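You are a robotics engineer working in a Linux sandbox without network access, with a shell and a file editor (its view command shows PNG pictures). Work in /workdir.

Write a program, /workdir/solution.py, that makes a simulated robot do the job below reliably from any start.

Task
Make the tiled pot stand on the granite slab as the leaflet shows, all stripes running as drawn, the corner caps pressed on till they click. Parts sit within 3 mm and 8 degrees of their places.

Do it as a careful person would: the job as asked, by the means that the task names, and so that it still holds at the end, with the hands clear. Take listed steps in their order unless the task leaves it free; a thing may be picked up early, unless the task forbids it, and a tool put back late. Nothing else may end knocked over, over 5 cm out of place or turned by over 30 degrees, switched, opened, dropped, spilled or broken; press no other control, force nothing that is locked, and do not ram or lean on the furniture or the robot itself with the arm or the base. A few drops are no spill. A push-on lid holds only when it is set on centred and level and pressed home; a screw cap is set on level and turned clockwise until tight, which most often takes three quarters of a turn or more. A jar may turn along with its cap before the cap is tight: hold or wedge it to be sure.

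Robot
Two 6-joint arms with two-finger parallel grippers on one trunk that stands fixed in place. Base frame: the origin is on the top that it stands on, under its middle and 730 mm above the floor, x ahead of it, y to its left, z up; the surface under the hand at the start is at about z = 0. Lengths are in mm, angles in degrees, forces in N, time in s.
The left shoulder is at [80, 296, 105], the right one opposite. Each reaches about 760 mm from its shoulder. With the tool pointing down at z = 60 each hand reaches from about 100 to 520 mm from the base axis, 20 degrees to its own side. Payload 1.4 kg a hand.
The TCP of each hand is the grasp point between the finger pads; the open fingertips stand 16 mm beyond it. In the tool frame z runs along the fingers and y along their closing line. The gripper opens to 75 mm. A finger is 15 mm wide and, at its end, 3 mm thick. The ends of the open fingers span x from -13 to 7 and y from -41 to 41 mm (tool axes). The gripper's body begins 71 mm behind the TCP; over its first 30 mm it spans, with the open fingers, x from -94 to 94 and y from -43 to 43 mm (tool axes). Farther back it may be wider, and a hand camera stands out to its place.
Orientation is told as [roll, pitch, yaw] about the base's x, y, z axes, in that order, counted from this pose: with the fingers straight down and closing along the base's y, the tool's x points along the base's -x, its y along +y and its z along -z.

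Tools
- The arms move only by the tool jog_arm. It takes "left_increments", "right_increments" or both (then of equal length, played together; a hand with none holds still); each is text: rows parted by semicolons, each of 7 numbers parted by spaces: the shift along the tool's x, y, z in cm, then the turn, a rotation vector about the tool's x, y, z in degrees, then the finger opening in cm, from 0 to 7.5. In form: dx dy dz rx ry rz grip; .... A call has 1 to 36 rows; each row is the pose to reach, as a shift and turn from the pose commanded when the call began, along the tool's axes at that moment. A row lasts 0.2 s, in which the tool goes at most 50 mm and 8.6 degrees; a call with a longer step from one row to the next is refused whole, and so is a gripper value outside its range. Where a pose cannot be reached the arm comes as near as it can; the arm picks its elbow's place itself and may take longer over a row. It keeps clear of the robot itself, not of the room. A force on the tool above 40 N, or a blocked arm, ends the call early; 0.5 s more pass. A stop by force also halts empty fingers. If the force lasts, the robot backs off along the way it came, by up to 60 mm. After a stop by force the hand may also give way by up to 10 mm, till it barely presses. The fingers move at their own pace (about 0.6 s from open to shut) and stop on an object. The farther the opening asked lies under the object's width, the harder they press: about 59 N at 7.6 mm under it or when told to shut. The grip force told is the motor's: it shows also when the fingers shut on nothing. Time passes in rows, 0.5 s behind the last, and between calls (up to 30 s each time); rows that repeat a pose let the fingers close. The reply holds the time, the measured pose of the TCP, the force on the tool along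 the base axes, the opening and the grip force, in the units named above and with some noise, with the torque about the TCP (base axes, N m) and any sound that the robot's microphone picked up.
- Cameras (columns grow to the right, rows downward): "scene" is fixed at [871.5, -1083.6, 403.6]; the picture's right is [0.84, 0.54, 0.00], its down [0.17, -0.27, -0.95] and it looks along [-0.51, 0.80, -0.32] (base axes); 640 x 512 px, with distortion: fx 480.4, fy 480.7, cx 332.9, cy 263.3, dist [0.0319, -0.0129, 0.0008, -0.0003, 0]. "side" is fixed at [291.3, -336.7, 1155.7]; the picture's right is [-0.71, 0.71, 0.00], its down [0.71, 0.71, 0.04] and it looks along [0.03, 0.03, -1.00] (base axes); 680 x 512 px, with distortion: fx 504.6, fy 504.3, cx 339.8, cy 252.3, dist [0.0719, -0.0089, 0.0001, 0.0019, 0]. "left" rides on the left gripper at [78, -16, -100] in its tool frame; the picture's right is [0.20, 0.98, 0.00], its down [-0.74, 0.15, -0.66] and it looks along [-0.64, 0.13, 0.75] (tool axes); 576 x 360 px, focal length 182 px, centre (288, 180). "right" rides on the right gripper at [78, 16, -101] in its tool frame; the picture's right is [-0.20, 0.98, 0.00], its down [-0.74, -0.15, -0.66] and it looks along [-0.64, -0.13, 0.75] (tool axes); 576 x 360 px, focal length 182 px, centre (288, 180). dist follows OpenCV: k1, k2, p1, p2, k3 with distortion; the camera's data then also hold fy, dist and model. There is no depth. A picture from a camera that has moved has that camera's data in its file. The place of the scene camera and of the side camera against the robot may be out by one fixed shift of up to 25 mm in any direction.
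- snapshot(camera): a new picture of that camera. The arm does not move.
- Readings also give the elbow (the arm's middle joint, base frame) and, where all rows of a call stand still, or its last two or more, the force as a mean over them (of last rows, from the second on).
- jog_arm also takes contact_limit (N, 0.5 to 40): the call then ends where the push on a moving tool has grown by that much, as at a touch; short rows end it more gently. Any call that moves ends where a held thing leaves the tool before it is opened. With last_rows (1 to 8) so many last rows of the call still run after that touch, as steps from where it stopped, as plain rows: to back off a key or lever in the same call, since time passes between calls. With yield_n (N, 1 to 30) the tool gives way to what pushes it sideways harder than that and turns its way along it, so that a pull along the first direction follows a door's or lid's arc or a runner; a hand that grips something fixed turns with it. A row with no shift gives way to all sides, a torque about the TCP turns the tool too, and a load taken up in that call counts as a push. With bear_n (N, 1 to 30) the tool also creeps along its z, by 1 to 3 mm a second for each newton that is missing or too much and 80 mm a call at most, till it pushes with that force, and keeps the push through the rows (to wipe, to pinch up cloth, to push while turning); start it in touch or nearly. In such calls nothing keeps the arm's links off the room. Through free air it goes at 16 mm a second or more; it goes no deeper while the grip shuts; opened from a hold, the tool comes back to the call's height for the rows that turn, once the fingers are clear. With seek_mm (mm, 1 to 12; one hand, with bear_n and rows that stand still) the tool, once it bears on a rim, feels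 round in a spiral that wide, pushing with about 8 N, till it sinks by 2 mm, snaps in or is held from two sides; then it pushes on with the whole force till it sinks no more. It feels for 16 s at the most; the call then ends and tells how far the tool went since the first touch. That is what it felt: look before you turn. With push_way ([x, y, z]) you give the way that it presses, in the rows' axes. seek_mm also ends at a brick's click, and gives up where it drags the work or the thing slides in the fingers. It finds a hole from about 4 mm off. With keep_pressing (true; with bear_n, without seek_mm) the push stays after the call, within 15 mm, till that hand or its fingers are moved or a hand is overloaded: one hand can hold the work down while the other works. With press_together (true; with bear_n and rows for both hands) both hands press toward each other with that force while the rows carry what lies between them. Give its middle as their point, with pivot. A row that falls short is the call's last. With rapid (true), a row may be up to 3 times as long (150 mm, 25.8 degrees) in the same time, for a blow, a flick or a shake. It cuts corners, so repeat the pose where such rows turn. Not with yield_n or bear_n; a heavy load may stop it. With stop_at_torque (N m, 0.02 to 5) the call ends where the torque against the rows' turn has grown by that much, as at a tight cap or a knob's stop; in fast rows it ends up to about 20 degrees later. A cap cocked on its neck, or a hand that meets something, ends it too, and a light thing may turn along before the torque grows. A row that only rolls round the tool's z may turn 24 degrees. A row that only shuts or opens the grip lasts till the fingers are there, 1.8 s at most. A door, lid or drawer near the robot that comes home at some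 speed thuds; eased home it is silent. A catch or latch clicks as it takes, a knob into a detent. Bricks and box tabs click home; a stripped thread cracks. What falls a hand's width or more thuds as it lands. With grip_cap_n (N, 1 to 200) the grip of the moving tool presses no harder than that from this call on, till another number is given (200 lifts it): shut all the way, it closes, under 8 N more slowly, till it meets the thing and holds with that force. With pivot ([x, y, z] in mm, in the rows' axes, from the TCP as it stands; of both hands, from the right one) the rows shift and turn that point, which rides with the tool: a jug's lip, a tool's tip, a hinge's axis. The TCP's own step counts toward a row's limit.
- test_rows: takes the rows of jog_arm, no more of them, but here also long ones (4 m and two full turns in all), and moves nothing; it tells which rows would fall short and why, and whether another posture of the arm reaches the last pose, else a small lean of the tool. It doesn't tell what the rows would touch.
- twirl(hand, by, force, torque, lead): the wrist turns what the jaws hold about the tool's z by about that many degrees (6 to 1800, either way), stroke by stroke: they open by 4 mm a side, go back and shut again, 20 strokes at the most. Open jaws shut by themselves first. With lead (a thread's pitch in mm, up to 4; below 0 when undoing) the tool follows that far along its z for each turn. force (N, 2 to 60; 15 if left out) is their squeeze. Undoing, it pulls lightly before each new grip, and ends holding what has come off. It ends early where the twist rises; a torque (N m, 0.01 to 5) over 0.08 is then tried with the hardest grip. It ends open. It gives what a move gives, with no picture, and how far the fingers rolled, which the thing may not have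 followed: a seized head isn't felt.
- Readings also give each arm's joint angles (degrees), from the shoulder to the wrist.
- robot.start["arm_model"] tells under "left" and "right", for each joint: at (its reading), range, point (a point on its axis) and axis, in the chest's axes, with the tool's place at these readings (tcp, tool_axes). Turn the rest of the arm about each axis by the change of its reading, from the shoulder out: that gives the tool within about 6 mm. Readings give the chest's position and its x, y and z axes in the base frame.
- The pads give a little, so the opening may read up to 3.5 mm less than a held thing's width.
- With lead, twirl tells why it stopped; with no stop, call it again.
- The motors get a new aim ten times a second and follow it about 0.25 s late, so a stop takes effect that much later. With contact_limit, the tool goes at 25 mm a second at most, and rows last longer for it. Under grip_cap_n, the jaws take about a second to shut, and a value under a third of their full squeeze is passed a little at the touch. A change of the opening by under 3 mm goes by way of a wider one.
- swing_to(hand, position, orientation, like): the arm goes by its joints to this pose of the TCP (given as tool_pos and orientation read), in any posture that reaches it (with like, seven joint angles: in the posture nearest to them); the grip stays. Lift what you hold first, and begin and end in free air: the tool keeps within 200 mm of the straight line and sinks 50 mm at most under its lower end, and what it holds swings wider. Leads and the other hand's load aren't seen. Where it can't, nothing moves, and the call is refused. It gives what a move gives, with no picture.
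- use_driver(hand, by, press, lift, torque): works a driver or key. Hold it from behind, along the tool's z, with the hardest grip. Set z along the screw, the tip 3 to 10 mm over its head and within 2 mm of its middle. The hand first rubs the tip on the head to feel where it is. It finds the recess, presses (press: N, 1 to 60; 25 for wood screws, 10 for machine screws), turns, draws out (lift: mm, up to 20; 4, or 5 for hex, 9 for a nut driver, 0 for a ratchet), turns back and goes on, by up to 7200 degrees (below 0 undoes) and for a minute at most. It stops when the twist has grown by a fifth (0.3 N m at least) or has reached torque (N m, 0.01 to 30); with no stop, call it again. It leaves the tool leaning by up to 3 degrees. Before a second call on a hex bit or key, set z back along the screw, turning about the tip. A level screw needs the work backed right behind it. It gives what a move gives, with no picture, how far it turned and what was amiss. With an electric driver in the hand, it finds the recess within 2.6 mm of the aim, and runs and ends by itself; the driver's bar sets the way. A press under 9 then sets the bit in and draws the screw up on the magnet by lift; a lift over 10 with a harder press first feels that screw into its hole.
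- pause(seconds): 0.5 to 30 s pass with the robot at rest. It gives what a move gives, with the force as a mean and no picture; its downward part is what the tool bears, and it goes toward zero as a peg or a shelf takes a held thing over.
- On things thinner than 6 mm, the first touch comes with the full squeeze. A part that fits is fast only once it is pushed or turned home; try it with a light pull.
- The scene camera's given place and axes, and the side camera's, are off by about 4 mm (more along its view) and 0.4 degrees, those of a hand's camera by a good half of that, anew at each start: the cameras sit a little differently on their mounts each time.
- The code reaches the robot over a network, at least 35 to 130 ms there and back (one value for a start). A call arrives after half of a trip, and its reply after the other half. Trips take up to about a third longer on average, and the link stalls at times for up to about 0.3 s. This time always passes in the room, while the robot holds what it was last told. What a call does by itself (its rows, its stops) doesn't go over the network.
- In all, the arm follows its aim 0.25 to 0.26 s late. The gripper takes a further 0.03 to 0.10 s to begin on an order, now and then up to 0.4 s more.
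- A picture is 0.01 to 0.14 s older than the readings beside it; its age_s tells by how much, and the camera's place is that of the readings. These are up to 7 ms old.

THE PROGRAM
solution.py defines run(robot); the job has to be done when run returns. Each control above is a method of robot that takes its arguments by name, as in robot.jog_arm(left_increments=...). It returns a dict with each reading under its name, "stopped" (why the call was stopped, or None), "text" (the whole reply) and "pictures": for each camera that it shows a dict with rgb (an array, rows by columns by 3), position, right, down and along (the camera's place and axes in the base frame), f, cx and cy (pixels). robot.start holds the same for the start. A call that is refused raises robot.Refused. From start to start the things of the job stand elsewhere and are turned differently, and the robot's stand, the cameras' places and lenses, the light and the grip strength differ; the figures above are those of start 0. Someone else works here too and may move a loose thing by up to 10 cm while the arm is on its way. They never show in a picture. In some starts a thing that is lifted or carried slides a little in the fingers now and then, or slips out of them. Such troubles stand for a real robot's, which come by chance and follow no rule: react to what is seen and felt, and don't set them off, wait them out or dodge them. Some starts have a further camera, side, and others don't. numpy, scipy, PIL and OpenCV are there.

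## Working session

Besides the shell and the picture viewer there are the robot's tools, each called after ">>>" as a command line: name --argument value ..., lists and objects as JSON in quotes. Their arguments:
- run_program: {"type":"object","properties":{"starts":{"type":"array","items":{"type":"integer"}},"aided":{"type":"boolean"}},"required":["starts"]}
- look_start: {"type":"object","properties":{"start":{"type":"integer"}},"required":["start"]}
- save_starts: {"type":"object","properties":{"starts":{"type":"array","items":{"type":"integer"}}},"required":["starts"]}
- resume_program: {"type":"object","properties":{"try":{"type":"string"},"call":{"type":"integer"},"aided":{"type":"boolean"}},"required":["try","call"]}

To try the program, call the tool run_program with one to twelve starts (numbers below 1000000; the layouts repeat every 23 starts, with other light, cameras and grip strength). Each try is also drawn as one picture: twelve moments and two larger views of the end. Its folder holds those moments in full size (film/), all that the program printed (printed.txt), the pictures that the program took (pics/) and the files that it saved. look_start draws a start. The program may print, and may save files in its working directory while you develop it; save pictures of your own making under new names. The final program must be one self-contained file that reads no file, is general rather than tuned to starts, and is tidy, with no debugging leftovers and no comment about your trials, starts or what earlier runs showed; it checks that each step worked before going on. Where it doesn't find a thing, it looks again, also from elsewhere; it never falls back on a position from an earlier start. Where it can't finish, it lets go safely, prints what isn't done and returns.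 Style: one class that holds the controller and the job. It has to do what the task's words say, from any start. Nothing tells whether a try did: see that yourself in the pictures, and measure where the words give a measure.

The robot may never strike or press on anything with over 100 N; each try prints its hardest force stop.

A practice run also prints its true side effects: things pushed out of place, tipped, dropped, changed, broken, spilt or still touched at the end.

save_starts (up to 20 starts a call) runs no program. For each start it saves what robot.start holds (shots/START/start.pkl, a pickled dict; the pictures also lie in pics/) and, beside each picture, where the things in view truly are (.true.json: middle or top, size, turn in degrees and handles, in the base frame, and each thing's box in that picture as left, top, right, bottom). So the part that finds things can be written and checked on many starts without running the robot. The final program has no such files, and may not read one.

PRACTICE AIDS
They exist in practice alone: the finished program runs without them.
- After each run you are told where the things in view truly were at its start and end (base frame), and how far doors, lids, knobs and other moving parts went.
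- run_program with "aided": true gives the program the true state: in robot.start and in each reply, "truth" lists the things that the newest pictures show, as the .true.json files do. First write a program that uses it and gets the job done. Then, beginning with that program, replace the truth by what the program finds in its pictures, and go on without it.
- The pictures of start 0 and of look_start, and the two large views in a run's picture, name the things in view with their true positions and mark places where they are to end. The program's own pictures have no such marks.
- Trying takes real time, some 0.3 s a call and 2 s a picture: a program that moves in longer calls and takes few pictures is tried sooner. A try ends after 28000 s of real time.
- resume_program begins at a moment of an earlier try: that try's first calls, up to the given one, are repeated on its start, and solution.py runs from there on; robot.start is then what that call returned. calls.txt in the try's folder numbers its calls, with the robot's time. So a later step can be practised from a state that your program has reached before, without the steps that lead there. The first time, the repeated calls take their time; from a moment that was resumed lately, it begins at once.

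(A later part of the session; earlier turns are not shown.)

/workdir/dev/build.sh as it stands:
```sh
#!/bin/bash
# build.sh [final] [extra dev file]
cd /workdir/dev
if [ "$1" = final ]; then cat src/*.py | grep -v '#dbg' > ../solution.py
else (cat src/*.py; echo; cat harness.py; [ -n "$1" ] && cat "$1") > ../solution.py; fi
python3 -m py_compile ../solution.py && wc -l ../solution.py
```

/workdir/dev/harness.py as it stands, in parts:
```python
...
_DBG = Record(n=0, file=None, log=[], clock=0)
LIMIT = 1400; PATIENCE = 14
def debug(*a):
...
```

```bash
cd /workdir/dev; cat src/d_motion.py; cat src/e_look.py
```

```text
# ---------------------------------------------------------------------------- the job
class PotStandBuilder:
    """Sees through the hand cameras, steers both arms by their joints and does the job."""

    def __init__(self, robot):
        self.robot = robot
        self.arms = [Record(name=name, side=side, finger_mount=camera_mount(side), grip=OPEN,
                            lag=np.array([FRICTION, FRICTION]), held=None, sights=[], unsure=True)
                     for name, side in SIDES.items()]
        self.clicks = 0                           # caps that have snapped on and stayed on
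        self.lost = None                          # where a part last left the fingers
        self.read(robot.start)
        for arm in self.arms:
            set_model(arm, MODEL)
            arm.command = arm.q.copy()
        self.slab = self.leaflet = None
        self.slab_places, self.misfit = [], 0.0
        self.lookouts = lookout_postures()
        self.parts, self.placed = [], []          # loose in the world's frame, in the slab's
        self.slots = [Record(kind=kind, pose=spin(2, turn) @ flat(*place, SLAB_TOP), failures=0)
                      for kind, place in QUARTER.items()
                      for turn in range(0, 1 if kind == "centre" else 360, 90)]
        x, y = np.meshgrid(np.arange(-120.0, 860, 30), np.arange(-990.0, 991, 30))
        self.ground = np.c_[x.ravel(), y.ravel(), np.full(x.size, THICKNESS)]
        self.seen, self.interest = np.zeros(len(self.ground)), np.ones(len(self.ground))
        self.active, self.failed_picks = self.arms[0], []

    # ------------------------------------------------------------------------ moving
    def other(self, arm):
        return self.arms[arm is self.arms[0]]

    def read(self, reply):
        for arm in self.arms:
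            tool = shift(*reply[arm.name + "_tool_pos"])
            tool[:3, :3] = Rotation.from_euler(
                "xyz", reply[arm.name + "_orientation"], degrees=True).as_matrix()
            arm.q = solve_joints(arm.side, inverse(shoulder(arm.side)) @ tool @ spin(1, 180))
            arm.angles = list(reply[arm.name + "_joint angles"])
            arm.opening = reply[arm.name + "_gripper_width"]
            arm.force = np.array(reply[arm.name + "_ft_force"])
            if arm.held is not None and arm.opening < width(arm.held.kind) - 4.5:
                debug("LOST", arm.held.kind, arm.opening, tool[:3, 3])  #dbg
                self.lost, arm.held = tool_pose(arm, arm.q) @ arm.held.pose, None
        heard = str(reply.get("heard"))
        self.clicks += heard.count("snap") - heard.count("pop")
        if reply.get("heard"): debug("heard", heard, self.clicks)  #dbg
        return reply

    def settle(self, arm):
        """Commands the present posture outright, so that the command is known exactly."""
        arm.command = arm.q.copy()
        tool = shoulder(arm.side) @ links(arm.side, arm.command)[3] @ spin(1, 180)
        turn = Rotation.from_matrix(tool[:3, :3]).as_euler("xyz", degrees=True)
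        with suppress(self.robot.Refused):
            reply = self.read(self.robot.swing_to(hand=arm.name, position=tool[:3, 3].tolist(),
                                                  orientation=turn.tolist(), like=arm.angles))
            arm.unsure = bool(reply["stopped"])

    def play(self, arm, postures, grips=None, retreat=True, **options):
        """Commands one posture a row; tells whether all rows were played without a stop.

        Where the robot keeps the arm off itself, the arm goes back a few rows.
        """
        grips = np.full(len(postures), arm.grip) if grips is None else np.array(grips)
        track = np.vstack([arm.command, postures])
        for first in range(0, len(postures), 36):
            batch = postures[first:first + 36]
            steps = to_vector(inverse(links(arm.side, arm.command)[3]) @ links(arm.side, batch)[3])
            rows = np.c_[steps[:, :3] / 10, steps[:, 3:], grips[first:first + 36] / 10]
            text = ";".join(" ".join(f"{value:.4f}" for value in row) for row in rows)
            try:
                reply = self.read(self.robot.jog_arm(**{arm.name + "_increments": text}, **options))
            except self.robot.Refused:
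                return False
            if reply["stopped"] or options or any("out of reach" in key for key in reply):
                debug("stopped", arm.name, reply["stopped"], [k + ":" + str(reply[k]) for k in reply if "reach" in k or "seek" in k])  #dbg
                arm.command, arm.unsure = arm.q.copy(), True
                if retreat and "would meet" in reply["text"]:
                    nearest = np.argmin(length(track - arm.q))
                    self.play(arm, track[nearest::-1][:7], retreat=False)
                return False
            arm.command = batch[-1].copy()
        if track[-12:, 2].min() < STRETCHED and np.ptp(track[-12:, 2]) > 1:
            self.read(self.robot.pause(seconds=1.0))
        return True

    def clearance(self, arm, q, grip=None, held=None, other_q=None):
        """How far an arm in these postures stays from table, leaflet, robot and itself."""
        centres, radii = arm_balls(arm, q)
        grip = arm.grip if grip is None else grip
        floor = np.minimum((centres[..., 2] - radii).min(axis=-1), 3 * guard_room(arm.side, q, grip) - 12)
        tips = finger_corners(grip).reshape(-1, 3)
        if held is not None:
            tips = np.vstack([tips, carry(held.pose, outline(held.kind))])
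        centres = np.concatenate([centres, carry(tool_pose(arm, q), tips)], axis=-2)
        radii = np.r_[radii, np.zeros(len(tips))]
        others, sizes = arm_balls(self.other(arm), self.other(arm).q if other_q is None else other_q)
        others, sizes = np.vstack([others, TRUNK[:, :3]]), np.r_[sizes + 20, TRUNK[:, 3]]
        outer = len(BALLS[0]) + 2
        gaps = length(centres[..., outer:, None, :] - others) - radii[outer:, None] - sizes
        room = np.minimum(floor, gaps.min(axis=(-1, -2)))
        if self.leaflet is not None:
            room = np.minimum(room, (leaflet_distance(centres, self.leaflet) - radii).min(axis=-1))
        return room

    def lowest(self, arm, q):
        """Height of the lowest point of the arm, the fingers and what they hold."""
        tips = finger_corners(arm.grip).reshape(-1, 3)
        if arm.held is not None:
            tips = np.vstack([tips, carry(arm.held.pose, outline(arm.held.kind))])
        centres, radii = arm_balls(arm, q)
        return np.minimum(carry(tool_pose(arm, q), tips)[..., 2].min(axis=-1),
                          (centres[..., 2] - radii + 8).min(axis=-1))

    def route(self, arm, goal, margin=20):
        """A free joint path to the goal, drawn in and raised as far as needed, or None."""
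        ends = np.array([arm.command, goal])
        margin = min(margin, self.clearance(arm, ends, held=arm.held).min() - 2)
        floor = min(CARRY_HEIGHT - 8, self.lowest(arm, ends).min() - 2)
        slack = min(0, joint_room(ends).min() - 0.5)
        ends = to_polar(ends)
        best, most = None, max(margin - 8, margin / 2)
        for radius, rise, upright in itertools.product((600, 340, 270, 205), (0, 35, 80), (0, 1)):
            via = ends.copy()
            via[:, 1] = np.clip(via[:, 1], 190 * upright, radius)
            if upright:
                via[:, 2:5] = to_polar(FOLDED)[2:5] - (50, 0, 0)
            via[:, 2] += rise
            path = from_polar(between([ends[0], *via, ends[1]], 24))
            if joint_room(path).min() > slack and self.lowest(arm, path).min() >= floor:
                room = self.clearance(arm, path, held=arm.held).min()
                if room >= margin:
                    return path
                if room > most:
                    best, most = path, room
        return best

    def follow(self, arm, path):
        """Runs along a joint path; tells whether the arm got to its end."""
        played = self.play(arm, paced(arm.side, path, 36, 7.5))
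        miss = to_vector(inverse(tool_pose(arm, arm.q)) @ tool_pose(arm, arm.command))
        if not played or length(miss[:3]) > 20 or length(miss[3:]) > 4:
            debug("follow short", arm.q - path[-1])  #dbg
            arm.unsure = True
            return False
        return True

    def travel(self, arm, goal, margin=20):
        """Moves through free air to a posture; tells whether the arm got there."""
        self.rise(arm, CARRY_HEIGHT - 6, 8)
        if arm.unsure:
            self.settle(arm)
        path = self.route(arm, goal, margin)
        if path is None: debug("no route", arm.name, arm.command, goal)  #dbg
        return path is not None and self.follow(arm, path)

    def lags(self, arm, way):
        """How far the joints trail their commands while they slide in these ways (+1, -1, 0)."""
        return way * arm.lag[(way < 0).astype(int), np.arange(6)]

    def line(self, arm, start, move, step):
        """Postures that carry the tool along a line, as far as its joints allow, led by their lag."""
        parts = np.linspace(0, 1, int(length(move) / step) + 2)
        path = joints_for(arm, np.array([shift(*part * np.array(move)) @ start for part in parts]))
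        path = path[np.cumprod(joint_room(path) > -1.5, dtype=bool)]
        if len(path) < 2:
            return np.zeros((0, 6))
        slope = np.gradient(path, length(move) * parts[1], axis=0)
        path += self.lags(arm, np.sign(slope) * (np.abs(slope) > 0.015))
        return np.clip(path, JOINT_MIN - 1, JOINT_MAX + 1)

    def rise(self, arm, height=CARRY_HEIGHT, slack=1):
        """Lifts straight up till the lowest point of hand and load is at that height."""
        lift = height - self.lowest(arm, arm.q)
        if lift > slack:
            path = self.line(arm, tool_pose(arm, arm.q), (0, 0, lift), 2.5)
            self.play(arm, np.vstack([arm.q, path[:3], path[4:-1:4], path[-1:]]))

    def descend(self, arm, pose, height, push=0.0):
        """Comes down on a pose with every joint sliding a known way, so that its lag is known.

        The run-up lies height above the pose; the command ends push below it.
        """
        if arm.unsure:
            self.rise(arm)
            self.settle(arm)
        heights = np.r_[np.linspace(height, 0, int(height / 3) + 2), -push]
        path = joints_for(arm, np.array([shift(z=z) @ pose for z in heights]))
        if joint_room(path).min() < -1.5:
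            return False
        way = np.where(path[-2] < path[0] - 0.1, -1, 1)
        lag, run_up = self.lags(arm, way), way * np.clip(1.0 - np.abs(path[-2] - path[0]), 0.3, 1)
        tool = tool_pose(arm, arm.q)
        lift = pose[2, 3] + height - tool[2, 3]
        rows = np.vstack([arm.command, *self.line(arm, tool, (0, 0, lift), 5)[:99 * (lift > 3)]])
        lead = paced(arm.side, between([rows[-1], path[0] - run_up - lag]), 12, 5)
        rows = np.vstack([rows[1:], lead, path[0] - run_up + lag, path[0] - run_up / 2 + lag,
                          path + lag])
        if not self.play(arm, rows):
            return False
        debug("descend", way * (path[-2] - arm.q), arm.lag[(way < 0).astype(int), np.arange(6)], arm.force)  #dbg
        if not push and arm.force[2] < 3.5:
            back = (way < 0).astype(int), np.arange(6)
            arm.lag[back] = np.clip(arm.lag[back] + 0.6 * way * (path[-2] - arm.q), -0.3, 1.3)
        return True

    def set_grip(self, arm, opening, ease=False):
        """Moves the fingers; with ease, the arm first eases off whatever it presses on."""
        grips = [arm.grip] * 2 * ease + [opening] * 2
        arm.grip = opening
        self.play(arm, np.array([arm.q if ease else arm.command] * len(grips)), grips)

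    # ------------------------------------------------------------------------ looking
    def look(self, arm):
        picture = self.robot.snapshot(camera=arm.name)["pictures"][arm.name]
        told = shift(*picture["position"])
        axes = np.transpose([picture[axis] for axis in ("right", "down", "along")])
        told[:3, :3] = Rotation.from_matrix(axes).as_matrix()
        arm.q = solve_joints(arm.side, inverse(shoulder(arm.side)) @ told
                             @ inverse(camera_mount(arm.side)))
        view = Record(arm=arm, q=arm.q.copy(), other_q=self.other(arm).q.copy(),
                      held=arm.held, opening=arm.opening, image=picture["rgb"])
        view.call = _DBG.n  #dbg
        self.situate(view)
        return view

    def situate(self, view):
        """Works out from the arm's model where a picture was taken, and the table's shade."""
        view.tool = tool_pose(view.arm, view.q)
        view.camera = view.tool @ view.arm.mount
        view.clear = hand_mask(view.arm.mount, view.opening)
        top, valid = top_view(view, below(view, 0), 8.0, 280)
        colours = top[valid] if valid.any() else view.image[view.clear > 0]
        grey = colours.mean(axis=1)
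        dark = colours[grey <= np.percentile(grey, 60)]
        view.table = float(np.median(dark.mean(axis=1)))
        view.tint = dark.mean(axis=0) / dark.mean()

    def in_sight(self, view, points):
        """Which points a view shows, past the arms, the mast and the leaflet."""
        eye = view.camera[:3, 3]
        seen = sample(view.clear, project(carry(inverse(view.camera), points))) > 0.99
        own, own_sizes = arm_balls(view.arm, view.q)
        others, sizes = arm_balls(self.other(view.arm), view.other_q)
        gripper = len(BALLS[3])
        centres = np.vstack([own[:-gripper], others, TRUNK[:, :3]])
        radii = np.r_[own_sizes[:-gripper], sizes, TRUNK[:, 3]]
        seen &= (segment_distance(centres[:, None], eye, points) > radii[:, None] - 8).all(axis=0)
        if self.leaflet is not None:
            rays = eye + np.linspace(0.05, 1, 20)[:, None, None] * (points - eye)
            seen &= leaflet_distance(rays, self.leaflet).min(axis=0) > 0
        return seen

    def visit(self, arm, worth, margin=20):
        """Goes to the most worthwhile lookout that it can reach and takes a picture there."""
        order = np.argsort(-worth)[:150]
        order = order[worth[order] > 0]
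        for index in order[self.clearance(arm, self.lookouts[order]) > margin][:12]:
            if self.travel(arm, self.lookouts[index], margin):
                return self.look(arm)
        return None

    # ------------------------------------------------------------------------ calibrating
    def note_slab(self, view):
        """Takes a view of the bare slab as a measurement for the arm's model."""
        fit = find_slab(view)
        if fit is None:
            return
        seen = view.camera @ fit.pose
        place = np.r_[seen[:2, 3], heading(seen)]
        self.slab_places = self.slab_places or [place]
        quarter = 90 * round((self.slab_places[-1][2] - place[2]) / 90)
        axes = np.kron(np.eye(2), spin(2, quarter)[:3, :3])
        spread = axes.T @ inverse(fit.information) @ axes
        spread += np.diag(np.square([0.8, 0.8, 0.8, 0.13, 0.13, 0.13]))
        sight = Record(q=view.q, pose=fit.pose @ spin(2, quarter), place=len(self.slab_places) - 1,
                       weight=inverse(np.linalg.cholesky(spread)))
        view.arm.sights.append(sight)
        misfit, places, models = self.misfit, self.slab_places, [arm.model for arm in self.arms]
        self.adjust_models()
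        if self.misfit > misfit + 22:                  # the slab has been moved
            debug("slab moved", self.misfit - misfit)  #dbg
            self.slab_places = places + [place + (0, 0, quarter)]
            sight.place += 1
            for arm, model in zip(self.arms, models):
                set_model(arm, model)
            self.adjust_models()

    def adjust_models(self):
        """Fits both arms' models and the slab's places to all views of the slab."""
        def misses(arm, model, places):
            set_model(arm, model)
            found = [(model - MODEL) / MODEL_SPREAD]
            if arm.sights:
                q, poses, weights, index = (np.array([getattr(sight, key) for sight in arm.sights])
                                            for key in ("q", "pose", "weight", "place"))
                slabs = np.array([flat(*place) for place in places.reshape(-1, 3)])[index]
                miss = to_vector(inverse(tool_pose(arm, q) @ arm.mount @ poses) @ slabs)
                found += list(np.einsum("nij,nj->ni", weights, miss))
            return np.concatenate(found)

        def all_misses(values):
            *models, places = np.split(values, (len(MODEL), 2 * len(MODEL)))
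            return np.concatenate([misses(arm, model, places)
                                   for arm, model in zip(self.arms, models)])

        values = np.concatenate([arm.model for arm in self.arms] + self.slab_places)
        for _ in range(2):
            miss = all_misses(values)
            slope = np.transpose([(all_misses(values + step) - miss) / 0.01
                                  for step in 0.01 * np.eye(len(values))])
            change = np.zeros(len(values))
            for _ in range(6):
                weighted = slope.T / np.sqrt(1 + ((miss + slope @ change) / 2) ** 2)
                change = -np.linalg.solve(weighted @ slope + 1e-6 * np.eye(len(values)),
                                          weighted @ miss)
            values = values + change
        self.misfit = np.sum(8 * (np.sqrt(1 + (all_misses(values) / 2) ** 2) - 1))
        self.slab_places = list(values[2 * len(MODEL):].reshape(-1, 3))
        self.slab = flat(*self.slab_places[-1])
        debug("models", len(self.arms[0].sights), len(self.arms[1].sights), float(self.misfit))  #dbg

    def fit_fingers(self, arm, views):
        """Finds where the camera truly sits from the dark fingers in its pictures."""
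        image = np.percentile([view.image for view in views], 88, axis=0).astype(np.float32)
        still = Record(image=image, clear=np.ones(PICTURE, np.float32))
        fit = fit_pose(still, inverse(camera_mount(arm.side)), finger_edges(views[-1].opening),
                       (5, 5, 5, 0.01, 0.01, 0.01), (10, 8, 5, 3, 2))
        debug("fingers", fit.share, (inverse(fit.pose) - camera_mount(arm.side))[:3, 3])  #dbg
        if fit.share > 0.6:
            arm.finger_mount = inverse(fit.pose)
            set_model(arm, arm.model)

    def fold(self, arm):
        """Draws an arm in and up where it stands, then turns it inward."""
        corners = [arm.command, np.r_[arm.command[0], FOLDED[1:5], arm.command[5]],
                   np.r_[FOLDED[:5], -110]]
        self.follow(arm, from_polar(between(to_polar(np.array(corners)))))

    def look_round(self):
        """The first pictures, from folded postures that need no knowledge of the room."""
        views = []
        for arm in self.arms:
            self.fold(arm)
            self.settle(arm)
        for azimuth in (35, 15, 50):
            for arm in self.arms:
                for roll in (-110, -55, 0, 55, 110):
                    self.follow(arm, between([arm.command, np.r_[azimuth, FOLDED[1:5], roll]]))
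                    views.append(self.look(arm))
                self.fit_fingers(arm, views[-5:])
                for view in views[-5:]:
                    self.situate(view)
                    self.note_slab(view)
            if self.slab is not None:
                for view in views:
                    self.situate(view)
                self.leaflet = find_leaflet(views, self.slab)
                if self.leaflet is not None:
                    return views
        raise RuntimeError("the slab or the leaflet is not to be seen")

    def park(self, arm):
        """Takes an arm up out of the other's way; tells whether it is there."""
        return length(arm.command - PARKED) < 1 or self.travel(arm, PARKED)

    def take_over(self, arm):
        """Makes way for an arm to work."""
        self.park(self.other(arm))
        self.active = arm
        return arm

    def calibrate(self, arm):
        """Views the slab from unlike postures, which shows how the arm truly stands."""
        points = carry(self.slab, np.array([(x, y, SLAB_TOP) for x in (-90, -30, 30, 90)
                                            for y in (-90, -30, 30, 90)]))
        scale = np.array([40, 35, 40, 25, 20, 70])
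        views = []
        while len(views) < 14 and len(arm.sights) < 9 + (len(views) < 6) * 99:
            sharp = sharpness(arm, self.lookouts, points)
            tried = [sight.q for sight in arm.sights] + [view.q for view in views] + [FOLDED]
            novelty = length((self.lookouts[:, None] - tried) / scale).min(axis=1)
            worth = (sharp > 0).mean(axis=1) ** 2 * np.minimum(sharp.mean(axis=1), 0.7) * novelty
            view = self.visit(arm, worth, 50 if len(arm.sights) < 3 else 35)
            if view is None:
                break
            views.append(view)
            self.note_slab(view)
        return views

    def survey(self):
        """Finds slab and leaflet, calibrates both arms and notes the parts seen meanwhile."""
        views = self.look_round()
        for arm in sorted(self.arms, key=lambda arm: -len(arm.sights)):
            views += self.calibrate(self.take_over(arm))
        for view in views:
            self.situate(view)
        leaflet = find_leaflet(views, self.slab)
        self.leaflet = self.leaflet if leaflet is None else leaflet
        for view in views:
            self.note_parts(view)

    # ------------------------------------------------------------------------ finding parts
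    def slab_gap(self, points):
        return box_distance(points, self.slab, np.array([SLAB_HALF, SLAB_HALF, PIN_TOP / 2]))

    def on_slab(self):
        """The placed parts, in the world's frame."""
        return [Record(kind=part.kind, pose=self.slab @ part.pose) for part in self.placed]

    def is_raised(self, part):
        """Whether a loose part lies on the slab rather than on the table."""
        return part.pose[2, 3] > 3 and self.slab_gap(carry(part.pose, outline(part.kind))).min() < 5

    def is_placed(self, view, part):
        """Whether what a view shows as a loose part may just be one of the placed ones."""
        seen = along_ray(view, part.pose, SLAB_TOP)
        for fixed in self.on_slab():
            off = inverse(fixed.pose) @ seen
            if part.kind == "strip":
                alike = fixed.kind == "strip" and abs(off[1, 3]) < 14 and abs(off[1, 0]) < 0.2
            else:
                alike = HALF[fixed.kind] == HALF[part.kind] and length(off[:2, 3]) < 9
            if alike:
                return True
        return False

    def drop(self, part):
        self.parts = [known for known in self.parts if known is not part]

    def reach_to(self, points):
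        """How far points lie from the nearer shoulder, as seen from above."""
        return np.min([length(points[..., :2] - arm.base[:2, 3]) for arm in self.arms], axis=0)

    def note_parts(self, view, span=400, stray=None):
        """Adds the loose parts on the table, and those of the stray kind on the slab."""
        shown = self.in_sight(view, self.ground) & (
            np.abs(self.ground - view.camera[:3, 3])[:, :2].max(axis=1) < span - 60)
        self.seen = np.maximum(self.seen, shown * sharpness(view.arm, view.q[None], self.ground)[0])
        found = [part for part in find_parts(view, below(view, 0), span)
                 if self.slab_gap(carry(part.pose, 0.7 * outline(part.kind))).min() > 0]
        if stray:
            found += [part for part in find_strays(view, self.slab, stray) if part.sharpness > 0.55
                      and self.is_raised(part) and not self.is_placed(view, part)]
        for part in found:
            corners = carry(part.pose, 0.7 * outline(part.kind) + (0, 0, THICKNESS))
            if self.in_sight(view, corners).mean() < 0.6 or self.reach_to(corners).min() > FULL_REACH:
                continue
            rivals = [known for known in self.parts if overlap(known, part)]
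            if all(part.sharpness > min(0.85 * known.sharpness, 0.7) for known in rivals):
                self.parts = [known for known in self.parts if not overlap(known, part)] + [part]

    def loose(self, kind):
        return [part for part in self.parts if part.kind == kind]

    def doubt(self, pose):
        """Marks the surroundings of a place as worth another look."""
        near = length(self.ground[:, :2] - pose[:2, 3]) < 140
        self.seen[near], self.interest[near] = 0, 5

    def search(self, kind):
        """Looks over what it has not yet seen well, till it knows one more such part."""
        weight = (self.interest * (leaflet_distance(self.ground, self.leaflet) > 5)
                  * (self.reach_to(self.ground) < FULL_REACH - 30))
        weight /= 1 + (length(self.ground - self.slab[:3, 3]) / 330) ** 4
        known, wanted = len(self.loose(kind)), 0.45
        for _ in range(14):
            cells = np.flatnonzero(weight * (wanted - self.seen) > 0.002)
            if not len(cells):
                break
            sharp = [np.minimum(sharpness(arm, self.lookouts, self.ground[cells]), wanted)
                     for arm in self.arms]
            gains = [(np.maximum(one - np.maximum(self.seen[cells], 0.2), 0) @ weight[cells])
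                     * (1.3 if arm is self.active else 1) for arm, one in zip(self.arms, sharp)]
            index = int(np.argmax([gain.max() for gain in gains]))
            arm = self.take_over(self.arms[index])
            view = self.visit(arm, gains[index])
            if view is None:
                weight[cells] *= np.where(sharp[index][gains[index].argmax()] > 0.2, 0.3, 1)
                continue
            self.note_parts(view)
            weight *= np.where(sharpness(arm, view.q[None], self.ground)[0] > 0.3, 0.4, 1)
            debug("search", kind, arm.name, float(gains[index].max()), len(self.parts))  #dbg
            if len(self.loose(kind)) > known:
                return
        self.seen = np.minimum(self.seen, 0.31)       # the next search begins afresh
        self.search_slab(kind)

    def search_slab(self, kind):
        """Looks over the slab from several sides for a part that has fallen on it, or into place."""
        known, placed = len(self.loose(kind)), len(self.placed)
        for view, slab in self.overlook_slab(self.take_over(self.nearest_arm()), 5):
            for slot in self.slots:
                if slot.kind == kind and slot.failures and self.judge(view, slab, kind, slot.pose).seated:
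                    self.fill(slot, slot.pose)
            self.note_parts(view, 300, kind)
            debug("search slab", kind, len(self.parts))  #dbg
            if len(self.loose(kind)) > known or len(self.placed) > placed:
                return
```

```bash
cd /workdir/dev; cat src/f_plan.py; cat src/h_run.py
```

```text
    # ------------------------------------------------------------------------ planning
    def elbow_room(self, arm, q, grip, ignore=None):
        """How far fingers and gripper stay from the slab and the loose parts."""
        tools = tool_pose(arm, q)
        centres, radii = arm_balls(arm, q)
        points = np.concatenate([carry(tools, finger_skin(grip)), centres], axis=-2)
        radii = np.r_[np.zeros(points.shape[-2] - len(radii)), radii + 3]
        gaps = [box_distance(points, part.pose, half_size(part.kind))
                for part in self.parts if part is not ignore]
        if ignore is None or not self.is_raised(ignore):
            gaps.append(self.slab_gap(points))
        else:                                          # the part lies on the slab
            bare = box_distance(points, self.slab, np.array([SLAB_HALF, SLAB_HALF, SLAB_TOP / 2]))
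            gaps += [bare + 2, points[..., 2] + 2]
            gaps += [box_distance(points, part.pose, half_size(part.kind)) + 2
                     for part in self.on_slab() if not overlap(part, ignore) or part.kind != ignore.kind]
        return (np.min(gaps + [points[..., 2] + 20], axis=0) - radii).min(axis=-1)

    def strain(self, arm, tools):
        """Postures for tool poses, and how awkward each is to reach and to lift from."""
        q = joints_for(arm, tools)
        lifted = joints_for(arm, shift(z=34) @ tools)
        room = np.minimum(joint_room(q), joint_room(lifted))
        stretch = length(tools[..., :2, 3] - arm.base[:2, 3]) / 450
        return q, np.where(room > 2, 8 / np.maximum(room, 2) + stretch ** 2, np.inf)

    def grudge(self, arm, tools):
        """A cost on tool poses near those at which the arm has failed; infinite after three."""
        count = sum(length(to_vector(inverse(tool) @ tools) / (25, 25, 25, 9, 9, 25)) < 1
                    for tried, tool in self.failed_picks if tried is arm)
        return np.where(count < 3, 25 * count, np.inf)

    def pick_costs(self, arm, part):
        """What each of the part's grasps costs where it lies; infinite where it is barred."""
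        poses, costs = grasps(part.kind)
        q, strain = self.strain(arm, part.pose @ poses)
        costs, able = costs + strain, np.isfinite(strain)
        if able.any():
            grip = width(part.kind) + 7
            room = self.clearance(arm, q[able], grip, other_q=PARKED)
            near = self.elbow_room(arm, q[able], grip, part)
            costs[able] += np.where((room > 2) & (near > 1),
                                    20 / np.maximum(room, 2) + 6 / np.maximum(near, 1), np.inf)
        return costs

    def slot_costs(self, arm, kind, poses):
        """For each grasp the cost of its best free slot, with that slot and the part's turn."""
        slots = [slot for slot in self.slots if slot.kind == kind]
        turns = symmetries(kind)
        places = np.array([slot.pose @ turns for slot in slots]).reshape(-1, 4, 4)
        q, costs = self.strain(arm, self.slab @ places[:, None] @ poses)
        costs += 1.5 * np.repeat([slot.failures for slot in slots], len(turns))[:, None]
        tilt = -np.degrees(np.arcsin(poses[:, 2, 0]))
        costs[:, (tilt > 35) | (tilt < -29) | (np.abs(poses[:, 0, 3]) > 45)] = np.inf
        if kind == "grey":
            costs += 2 * np.abs(poses[:, 1, 1])      # the fingers have more room along the stripes
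        able = np.isfinite(costs)
        if able.any():
            room = self.clearance(arm, q[able], width(kind), other_q=PARKED)
            costs[able] += np.where(room > 8, 40 / np.maximum(room, 8), np.inf)
        best = costs.argmin(axis=0)
        return costs.min(axis=0), [(slots[index // len(turns)], places[index]) for index in best]

    def free_spot(self, arm, kind, grasp):
        """The best free place on the table to set a part down for the next grasp, or None."""
        middle = self.ground[(self.seen > 0.3) & (self.ground[:, 0] > 100)] * (1, 1, 0)
        yaws = np.arange(0, 360, 30)
        spots = np.array([flat(x, y, yaw) for x, y, _ in middle for yaw in yaws])
        q, costs = self.strain(arm, spots @ grasp)
        spots, q, costs = (one[np.isfinite(costs)] for one in (spots, q, costs))
        gap = self.table_room(kind, spots)
        spots, q, costs = (one[gap > 12] for one in (spots, q, costs + 60 / np.maximum(gap, 12)))
        onward = 30 + length(spots[:, :3, 3] - self.slab[:3, 3]) / 30
        poses, own = grasps(kind)
        for taker in self.arms:
            ending = own + self.slot_costs(taker, kind, poses)[0]
            chosen = np.argsort(ending)[:54 if kind == "cap" else 12]
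            for index in chosen[np.isfinite(ending[chosen])]:
                onward = np.minimum(onward, ending[index] + self.strain(taker, spots @ poses[index])[1])
        for index in np.argsort(costs + onward)[:200]:
            if (self.clearance(arm, q[index], width(kind), other_q=PARKED) > 5
                    and self.elbow_room(arm, q[index], width(kind) + 14) > 3):
                return spots[index], costs[index] + onward[index]
        return None, np.inf

    def table_room(self, kind, spots, ignore=None):
        """How far a part at these spots would lie from everything else."""
        points = carry(spots, outline(kind) + (0, 0, THICKNESS / 2))
        gaps = [box_distance(points, part.pose, half_size(part.kind))
                for part in self.parts if part is not ignore]
        gaps += [length(points[..., :2] - foot) - 120 for foot in ((0, 0), (60, 300), (60, -300))]
        gaps += [self.slab_gap(points) - 5, leaflet_distance(points, self.leaflet) - 30]
        return np.minimum(np.min(gaps, axis=(0, -1)), 40)

    def choose_pick(self, kind):
        """The best (arm, part, grasp): straight to a slot if it can be, else by the table."""
        poses, options = grasps(kind)[0], []
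        for arm in self.arms:
            ending = self.slot_costs(arm, kind, poses)[0]
            for part in self.loose(kind):
                costs = self.pick_costs(arm, part) + (arm is not self.active)
                costs += np.where(np.isfinite(ending), ending, 50) + self.grudge(arm, part.pose @ poses)
                costs -= 100 * self.is_raised(part)    # one that lies on the slab is in the way
                options += [(costs[index], arm, part, poses[index], np.isfinite(ending[index]))
                            for index in np.argsort(costs)[:4] if np.isfinite(costs[index])]
        for cost, arm, part, grasp, direct in sorted(options, key=lambda option: option[0])[:10]:
            if direct or self.free_spot(arm, kind, grasp)[0] is not None:
                debug("choose", kind, arm.name, part.pose[:2, 3], "tilt", float(180 - lean(grasp)), float(cost))  #dbg
                return arm, part, grasp
        return None

    def poke_costs(self, arm, part, offset=np.eye(4), move=(0, 0, 0)):
        """What each way costs of setting the shut fingertips at a part and sliding them."""
        poses, costs = pokes()
        start = part.pose @ offset @ poses
        for tools in (start, shift(*move) @ start):
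            q, strain = self.strain(arm, tools)
            costs = costs + strain / 2
            able = np.isfinite(costs)
            if not able.any():
                return costs
            room = self.clearance(arm, q[able], 0, other_q=PARKED)
            room = np.minimum(room, self.elbow_room(arm, q[able], 0, part) + 8)
            costs[able] += np.where(room > 1, 10 / np.maximum(room, 1), np.inf)
        return costs + self.grudge(arm, start)

    def awkwardness(self, part, spots):
        """How ill a part would lie at these spots: far off, beside the robot or close to other things."""
        far = np.maximum(self.reach_to(spots[..., :3, 3]) - EASY_REACH, 0)
        back = np.maximum(200 - spots[..., 0, 3], 0)
        return far * (1 + far / 120) / 5 + back / 8 + (40 - self.table_room(part.kind, spots, part)) / 4

    def shoves(self, part):
        """Yields (cost, offset, move) for the straight pushes that leave a part lying better."""
        strip, shares = part.kind == "strip", np.linspace(0, 1, 15)[:, None]
        for turn, along in itertools.product(range(0, 360, 10), (0, 55, -55) if strip else (0,)):
            way = spin(2, turn)[:3, 0]
            if strip and abs(way[1]) < 0.7:
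                continue
            track = (along, 0, THICKNESS / 2) - np.arange(60)[:, None] * way
            start = track[np.argmax(box_distance(track, np.eye(4), half_size(part.kind)) >= RUN_UP)]
            way = levelled(part.pose, 0)[:3, :3] @ way
            moves = shares * way * (70 if along else 140)
            spots = np.array([shift(*move) @ part.pose for move in moves])
            room = self.table_room(part.kind, spots, part)
            costs = self.awkwardness(part, spots) + length(moves) / 30 + 3 * bool(along)
            costs[np.minimum.accumulate(room) < min(room[0], 2) - 2] += 20
            best = 3 + np.argmin(costs[3:])
            if costs[best] < costs[0] + 3:
                yield (costs[best] - costs[0], shift(*start[:2], 2.5 - THICKNESS),
                       moves[best] + (RUN_UP - 3) * way)

    def choose_shove(self, kind):
        """The best (arm, part, poke, move) to push a part to where it can be grasped, or None."""
        options, poses = [], pokes()[0]
        for part in self.loose(kind):
            for cost, offset, move in () if self.is_raised(part) else self.shoves(part):
                skin = carry(offset @ poses, finger_skin(0))
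                gap = box_distance(skin, np.eye(4), half_size(kind)).min(axis=1)
                for arm in self.arms:
                    costs = (self.poke_costs(arm, part, offset, move) / 2 + cost
                             + np.maximum(4 - gap, 0))
                    options.append((costs.min(), arm, part, offset @ poses[costs.argmin()], move))
        best = min(options, key=lambda option: option[0], default=(np.inf,))
        return best[1:] if np.isfinite(best[0]) else None


def run(robot):
    PotStandBuilder(robot).work()
```

```bash
cd /workdir/dev; cat src/g_work.py
```

```text
    # ------------------------------------------------------------------------ measuring
    def sight_part(self, view, part, slack):
        """Measures a known part anew in a close view; forgets it if it is not there."""
        yaw = 0.01 if part.kind == "cap" else slack
        raised = self.is_raised(part)
        if not raised:
            found = fit_part(view, part.kind, levelled(part.pose, 0), (slack, slack, 2, 0.4, 0.4, yaw),
                             (slack + 2, 4, 2.5, 1.5))
        else:
            found = fit_part(view, part.kind, part.pose, (slack, slack, 3, 3, 3, yaw),
                             (slack + 2, 4, 2.5, 1.5))
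        debug("part", part.kind, to_vector(inverse(part.pose) @ found.pose), "z", float(found.pose[2, 3]), float(found.share), float(found.likeness))  #dbg
        double = raised and any(part is known for known in self.parts) and self.is_placed(view, found)
        if found.share > 0.45 and found.likeness > (0.5 if found.share > 0.8 else 0.7) and not double:
            part.pose, part.sharpness = found.pose, found.sharpness
            return True
        self.drop(part)
        self.doubt(part.pose)
        self.note_parts(view, 300, part.kind if raised else None)
        return False

    def sight_held(self, view):
        """How the part lies in the tool's frame; it may have slid or swung between the pads."""
        held = view.arm.held
        strip = held.kind == "strip"
        tight = (2.5, 0.5, 0.7, 0.3, 0.4, 0.5) if strip else (2.5, 1, 1, 0.4, 1, 0.8)
        firm, free = (fit_part(view, held.kind, view.tool @ held.pose, spread, reaches,
                               pivot=inverse(held.pose) @ shift(z=TIP - 3))
                      for spread, reaches in ((tight, (5, 3, 2, 1.5)),
                                              ((6, 1, 3, 0.6, 7, 0.8), (10, 7, 4, 2.5, 1.5))))
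        debug("held", to_vector(inverse(view.tool) @ firm.pose @ inverse(held.pose)), float(firm.share), to_vector(inverse(view.tool) @ free.pose @ inverse(held.pose)), float(free.share), float(firm.likeness))  #dbg
        if free.share > firm.share + (0.25 if strip else 0.12) and not (strip and firm.share > 0.6):
            held.pose = inverse(view.tool) @ free.pose
            return held.pose
        return inverse(view.tool) @ firm.pose

    def sight_slab(self, view, guess, slack):
        """The slab's pose as this view has it, wherever it may have been moved; or None."""
        fit = fit_slab(view, guess, self.placed, (slack, slack, 1 + slack / 3, 0.4, 0.4, slack / 3),
                       (slack + 1, 3, 2, 1.5))
        debug("slab", to_vector(inverse(guess) @ view.camera @ fit.pose), fit.count, float(fit.share), getattr(fit, "groups", 0))  #dbg
        if not fit.sound:
            other = find_slab(view, self.placed, heading(guess) + np.arange(-36, 37, 6), 60)
            debug("slab sought", other and (to_vector(inverse(guess) @ view.camera @ other.pose), other.count, other.share, other.groups))  #dbg
            if other is not None and other.count >= fit.count:
                fit = other
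            elif fit.share < 0.7 or fit.count < 50:
                return None
        self.slab = levelled(view.camera @ fit.pose, 0)
        return view.camera @ fit.pose

    def overlook_slab(self, arm, tries=5):
        """Yields views from above the slab, each from elsewhere, with the slab's pose in them."""
        points = carry(self.slab, np.array([(x, y, SLAB_TOP) for x in (-100, 0, 100)
                                            for y in (-100, 0, 100)]))
        sharp = sharpness(arm, self.lookouts, points)
        worth = (sharp > 0).mean(axis=1) ** 2 * np.minimum(sharp, 0.8).mean(axis=1)
        for _ in range(tries):
            view = self.visit(arm, worth)
            if view is None:
                return
            worth *= np.minimum(length((self.lookouts - view.q) / (40, 35, 40, 25, 20, 70)) / 1.5, 1)
            slab = self.sight_slab(view, self.slab, 6)
            if slab is not None:
                yield view, slab

    # ------------------------------------------------------------------------ fetching
    def approach(self, arm, part, hold):
        """Brings the tool above its hold on a part and looks; tells whether the part is there."""
        hover = [joints_for(arm, shift(z=z) @ part.pose @ hold) for z in (44, 34)]
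        there = (self.travel(arm, next((q for q in hover if joint_room(q) > 1), hover[-1]))
                 and self.sight_part(self.look(arm), part, 6))
        if not there:
            self.failed_picks.append((arm, part.pose @ hold))
        return there

    def pick(self, arm, part, grasp):
        """Takes a loose part up, once the fingers are seen to stand right beside it."""
        self.take_over(arm)
        size, q = width(part.kind), joints_for(arm, part.pose @ grasp)
        self.rise(arm, CARRY_HEIGHT - 6, 8)
        arm.grip = next((size + extra for extra in (20, 13)
                         if self.elbow_room(arm, q, size + extra, part) > 5), size + 7)
        if not self.approach(arm, part, grasp):
            return
        trim = np.zeros(3)
        for leeway in (1, 1.2, 1.5, 2, 0):
            if not leeway or not self.descend(arm, shift(*trim) @ part.pose @ grasp, 16):
                self.failed_picks.append((arm, part.pose @ grasp))
                return
            view = self.look(arm)
            if not self.sight_part(view, part, 3):
                return
            miss = ((view.tool - part.pose @ grasp) @ (0, 0, TIP, 1))[:3]
            debug("pick miss", miss, arm.force)  #dbg
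            if length(miss[:2]) < 3 * leeway and abs(miss[2] + 0.5) < 1.3 * leeway:
                break
            trim = np.clip(trim - 0.4 * (miss + (0, 0, 0.5)), -3, 3)
        self.set_grip(arm, size - 8)
        debug("closed", arm.opening)  #dbg
        if not -3.5 < arm.opening - size < 1.5:
            self.failed_picks.append((arm, part.pose @ grasp))
            self.set_grip(arm, size + 10)
            return
        self.drop(part)
        off = to_vector(inverse(tool_pose(arm, arm.q)) @ part.pose @ grasp)
        arm.held = Record(kind=part.kind, tries=0,    # the pads centre and square the part
                          pose=from_vector(off * (1, 0, 1, 0, 1, 0)) @ inverse(grasp))
        self.rise(arm)

    def press(self, arm, part, poke, push, move=(0, 0, 0)):
        """Sets the shut fingertips on a part, bears down and slides them by move."""
        self.take_over(arm)
        self.rise(arm, CARRY_HEIGHT - 6, 8)
        arm.grip = 0.0
        before = part.pose
        if not self.approach(arm, part, poke) or length((part.pose - before)[:2, 3]) > 15:
            return False
        tool = levelled(part.pose, part.pose[2, 3]) @ poke
        if self.descend(arm, tool, 14, push) and np.any(move):
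            self.play(arm, self.line(arm, shift(z=-push) @ tool, move, 3 + length(move) / 25))
        debug("pressed", arm.force, (inverse(tool) @ tool_pose(arm, arm.q))[:3, 3], (tool_pose(arm, arm.q) - tool)[:3, 3], move)  #dbg
        self.rise(arm)
        return True

    def shove(self, arm, part, poke, move):
        """Pushes a part over the table with the shut fingertips and looks where it has gone."""
        debug("shove", part.kind, arm.name, part.pose[:2, 3], move, float(180 - lean(poke)), (poke @ shift(z=TIP))[:3, 3])  #dbg
        tool = part.pose @ poke
        if self.press(arm, part, poke, 3, move):
            self.failed_picks.append((arm, tool))
            part.pose = shift(*move * (1 - RUN_UP / length(move))) @ part.pose
            self.rise(arm, 80)
            self.sight_part(self.look(arm), part, 6)

    def prod(self, part, push, move=(0, 0, 0)):
        """Presses a part on the slab with whichever arm is best placed."""
        costs = [self.poke_costs(arm, part, move=move) + 3 * (arm is not self.active) for arm in self.arms]
        which, index = np.unravel_index(np.argmin(costs), np.shape(costs))
        return np.isfinite(np.min(costs)) and self.press(self.arms[which], part, pokes()[0][index],
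                                                         push, move)

    def fetch(self, kind):
        """One step toward having a part of this kind in a hand."""
        choice = self.choose_pick(kind)
        if choice is not None:
            return self.pick(*choice)
        choice = self.choose_shove(kind)
        return self.search(kind) if choice is None else self.shove(*choice)

    # ------------------------------------------------------------------------ placing
    def release(self, arm, pose, inserted=False):
        """Lets go of a part that stands at this pose, with no wider opening than there is room."""
        kind, arm.held = arm.held.kind, None
        tips = carry(tool_pose(arm, arm.q), finger_skin(width(kind) + 8))
        tight = any(box_distance(tips, part.pose, half_size(part.kind)).min() < 1
                    for part in self.on_slab())
        self.set_grip(arm, width(kind) + (1.5 if tight else 8), ease=True)
        debug("opened", arm.opening)  #dbg
        self.rise(arm)
        self.parts.append(loose_part(kind, pose, inserted=inserted))

    def insert(self, arm, slot, place):
        """Lowers the held part into its place and lets go only once it has gone in."""
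        kind = slot.kind
        barrier = RIDGE if kind in TILES else PIN_TOP - SLAB_TOP
        slab, slot.failures = self.slab, slot.failures + 1
        hover = shift(z=CARRY_HEIGHT - SLAB_TOP) @ slab @ place @ inverse(arm.held.pose)
        if not self.travel(arm, joints_for(arm, hover)):
            return
        bias, trim, blocked = np.eye(4), np.zeros(2), 0
        for attempt in range(8):
            if arm.held is None:
                return
            view = self.look(arm)
            seen = view.tool @ bias @ self.sight_held(view)
            slab = self.sight_slab(view, slab, 2 if attempt else 6)
            if slab is None:
                next(self.overlook_slab(arm), None)
                return
            goal = slab @ place
            *aside, height = (inverse(goal) @ seen)[:3, 3]
            debug("MISS", slot.kind, attempt, to_vector(inverse(goal) @ seen), arm.force)  #dbg
            if length(aside) > 20:
                return
            if attempt > 1:
                if kind == "cap":         # too small for its distance to be told by its size
                    aside = (along_ray(view, seen, goal[2, 3] + 1) - goal)[:2, 3]
                if (height < 4.6 and length(aside) < (2.2 if kind == "cap" else 2.8)
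                        or kind in TILES and attempt > 2 and height < 7 and length(aside) < 1.5):
                    return self.release(arm, self.slab @ place, inserted=True)
                blocked += height > barrier + 5.5
                if blocked > 1:           # something lies there already
                    return
                trim = np.clip(0.4 * trim + 0.6 * ((tool - view.tool) @ (0, 0, TIP, 1))[:2], -3, 3)
                if kind == "cap" and 4.6 <= height:
                    true = along_ray(view, seen, goal[2, 3] + barrier)     # it rests on the stud
                    if height < 11:
                        bias, seen = inverse(view.tool) @ true @ inverse(seen) @ view.tool @ bias, true
            tool = shift(*trim) @ goal @ inverse(seen) @ view.tool
            if attempt == 0:
                self.descend(arm, shift(z=barrier + 4) @ tool, 9)
            elif attempt in (4, 6) and kind not in TILES and height < barrier + 2:
                down = -inverse(tool)[:3, 2]
                self.play(arm, np.array([arm.q] * 3), bear_n=6, seek_mm=3, push_way=down.tolist())
            else:
                self.descend(arm, tool, barrier + 10, push=4)

    def set_down(self, arm):
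        """Puts the held part where it can be taken up with a better grasp."""
        kind = arm.held.kind
        spot, _ = self.free_spot(arm, kind, inverse(arm.held.pose))
        if spot is None:
            raise RuntimeError(f"there is no room to set the {NAMES[kind]} down")
        debug("spot", spot[:2, 3])  #dbg
        tool = spot @ inverse(arm.held.pose)
        hover = joints_for(arm, shift(z=34) @ tool)
        if not self.travel(arm, hover) or arm.held is None:
            self.seen[length(self.ground - spot[:3, 3]) < 45] = 0
            return
        view = self.look(arm)
        self.note_parts(view, 250)
        if self.table_room(kind, spot[None])[0] > 5:
            self.descend(arm, spot @ inverse(self.sight_held(view)), 16, push=5)
            if arm.held is not None:
                self.release(arm, levelled(tool_pose(arm, arm.q) @ arm.held.pose, 0))

    def deliver(self, arm):
        """Takes the held part to the slab, or to the table if this grasp is no good there."""
        costs, places = self.slot_costs(arm, arm.held.kind, inverse(arm.held.pose)[None])
        if np.isfinite(costs[0]) and arm.held.tries < 3:
            arm.held.tries += 1
            self.insert(arm, *places[0])
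        else:
            self.set_down(arm)

    # ------------------------------------------------------------------------ checking
    def judge(self, view, slab, kind, place, inserted=False):
        """The part that a view shows near a place, and whether it is seated there.

        A cap or strip that rests on its pins fits the picture only well beside its place.  A strip
        that was seen going down over its pins need only be there still.
        """
        goal = slab @ place
        others = [part for part in self.on_slab() if length((part.pose - goal)[:2, 3]) > 10]
        free = (2, 2, 2.5, 3, 3, 0.01 if kind == "cap" else 2)
        home = {"cap": (2, 2, 0.7, 0.5, 0.5, 0.01), "strip": (1.5, 1.5, 0.5, 0.3, 0.3, 0.5)}
        found = fit_part(view, kind, goal, home.get(kind, free), (6, 4, 2.5, 1.5)[kind != "cap":], others)
        off = to_vector(inverse(goal) @ found.pose)
        if kind == "cap":
            found.seated = found.share > 0.78 and found.likeness > 0.6 and length(off[:2]) < 2
        elif kind == "strip":
            found.seated = (inserted and redness(view, goal) > 0.03
                            or found.share > 0.7 and found.likeness > 0.4 and length(off[:2]) < 2.5)
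        else:
            found.seated = (found.share > 0.5 and found.likeness > 0.6
                            and length(off[:2]) < 1.8 and off[2] < 2 and length(off[3:]) < 3)
        debug("JUDGE", kind, off, float(found.share), float(found.likeness), found.seated)  #dbg
        if not found.seated:
            found = fit_part(view, kind, goal, free, (6, 4, 2.5, 1.5), others)
            found.seated = False
            debug("judge free", kind, to_vector(inverse(goal) @ found.pose), float(found.share), float(found.likeness))  #dbg
        found.seen = found.seated or found.share > 0.5 and found.likeness > 0.6
        return found

    def at_slot(self, kind):
        """A (loose part, free slot, place) where such a part lies nearly right, or None."""
        for part, slot in itertools.product(self.loose(kind), self.slots):
            for place in slot.pose @ symmetries(kind) if slot.kind == kind else ():
                off = to_vector(inverse(self.slab @ place) @ part.pose)
                if length(off[:2]) < 7 and abs(off[5]) < 11 and part.nudges < 4:
                    return part, slot, place
        return None

    def views_of(self, pose):
        """Yields views of a place on the slab with the slab's pose in them, the nearest first."""
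        if length((tool_pose(self.active, self.active.q) - pose)[:2, 3]) < 60:
            view = self.look(self.active)
            slab = self.sight_slab(view, self.slab, 3)
            if slab is not None:
                yield view, slab
        yield from self.overlook_slab(self.take_over(self.nearest_arm()), 3)

    def fill(self, slot, place):
        """Takes a slot as done."""
        self.slots = [other for other in self.slots if other is not slot]
        self.placed.append(Record(kind=slot.kind, slot=slot, pose=place))
        seated = self.on_slab()[-1]
        self.parts = [part for part in self.parts
                      if part.kind != slot.kind or length((part.pose - seated.pose)[:2, 3]) > 9]

    def seat(self, part, slot, place):
        """Checks a part that lies at its place, and rubs a tile home that rides on a rib."""
        part.nudges += 1
        astray = None
        for view, slab in self.views_of(part.pose):
            found = self.judge(view, slab, part.kind, place, part.inserted)
            if found.seated or part.kind == "cap" and self.clicks > self.count("cap") and found.seen:
                self.drop(part)
                return self.fill(slot, place)
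            if found.seen and part.kind in TILES:
                part.pose = found.pose
                way = found.pose[:2, 2] * 20 + (slab @ place - found.pose)[:2, 3]
                return self.prod(part, 6, np.r_[(9 + 2 * part.nudges) * way / length(way), 0])
            astray = found if found.seen else astray
        if astray is None:
            self.drop(part)
            self.lost = part.pose
        else:
            part.pose, part.nudges = astray.pose, 4

    def count(self, kind):
        return sum(part.kind == kind for part in self.placed)

    def nearest_arm(self):
        return min(self.arms, key=lambda arm: length((arm.base - self.slab)[:2, 3]))

    def click_caps(self):
        """Presses the placed caps, the latest first, till as many clicks are heard as there are caps."""
        caps = [part for part in self.on_slab() if part.kind == "cap"]
        for push, cap in itertools.product((16, 30), caps[::-1]):
            if self.clicks < len(caps):
                self.prod(cap, push)

    def recover(self, kind):
        """Looks for a part that has left the fingers."""
        def nearby():
            return sum(length((part.pose - place)[:2, 3]) < 150 for part in self.loose(kind))

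        place, self.lost = levelled(self.lost, 0), None
        known, by_slab = nearby(), self.slab_gap(place[None, :3, 3])[0] < 100
        self.doubt(place)
        self.rise(self.active, 70)
        self.set_grip(self.active, OPEN)
        self.note_parts(self.look(self.active), 300, kind if by_slab else None)
        if by_slab and nearby() <= known:
            self.search_slab(kind)

    def inspect(self):
        """Looks the work over from several sides and reopens the places that are not right."""
        suspects = [part for part in self.placed if part.kind != "cap" or self.clicks < 4]
        for view, slab in self.overlook_slab(self.take_over(self.nearest_arm()), 4):
            suspects = [part for part in suspects
                        if not self.judge(view, slab, part.kind, part.pose, inserted=True).seated]
            if not suspects:
                return
        for part in suspects:
            debug("SUSPECT", part.kind, part.pose[:2, 3])  #dbg
            self.placed = [other for other in self.placed if other is not part]
            self.slots.append(part.slot)
            self.parts.append(loose_part(part.kind, self.slab @ part.pose))

    # ------------------------------------------------------------------------ the whole job
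    def step(self, kind):
        """Does the next thing toward filling a place of this kind."""
        keep(self, _DBG.n)  #dbg
        nearly = self.at_slot(kind)
        if self.active.held is not None:
            self.deliver(self.active)
        elif self.lost is not None:
            self.recover(kind)
        elif nearly is not None:
            caps = self.count("cap")
            self.seat(*nearly)
            if self.count("cap") > caps:
                self.click_caps()
        else:
            self.fetch(kind)

    def assemble(self):
        """Fills the places in the leaflet's order; stops at a step that cannot be finished."""
        for kind in STEPS:
            patience = 0
            while any(slot.kind == kind for slot in self.slots):
                left = len(self.slots)
                self.step(kind)
                patience = 0 if len(self.slots) < left else patience + 1
                if patience > PATIENCE:
                    raise RuntimeError(f"one {NAMES[kind]} could not be found or put in its place")
            self.click_caps()

    def work(self):
        try:
            if self.slab is None:
                self.survey()
            for _ in range(3):
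                self.assemble()
                self.inspect()
                if not self.slots:
                    break
        except RuntimeError as error:
            print("Stopped:", error)
            debug(_tb.format_exc())  #dbg
        self.withdraw()

    def withdraw(self):
        """Puts down what is held, takes the hands away and tells what is not done."""
        for arm in self.arms:
            for _ in range(3):
                if arm.held is not None:
                    with suppress(RuntimeError):
                        self.set_down(arm)
            if self.slab is not None:
                self.park(arm)
        for kind in STEPS:
            missing = sum(slot.kind == kind for slot in self.slots)
            if missing:
                print(f"Not done: {missing} x {NAMES[kind]} not in place")
        if self.clicks < self.count("cap"):
            print("Not done: a corner cap was not heard to click")
```

```bash
cd /workdir/dev; sed -i 's/^LIMIT = 1400; PATIENCE = 14/LIMIT = 1700; PATIENCE = 14/' harness.py; cp -r src /tmp/src_015; ./build.sh
```

```text
2003 ../solution.py
```

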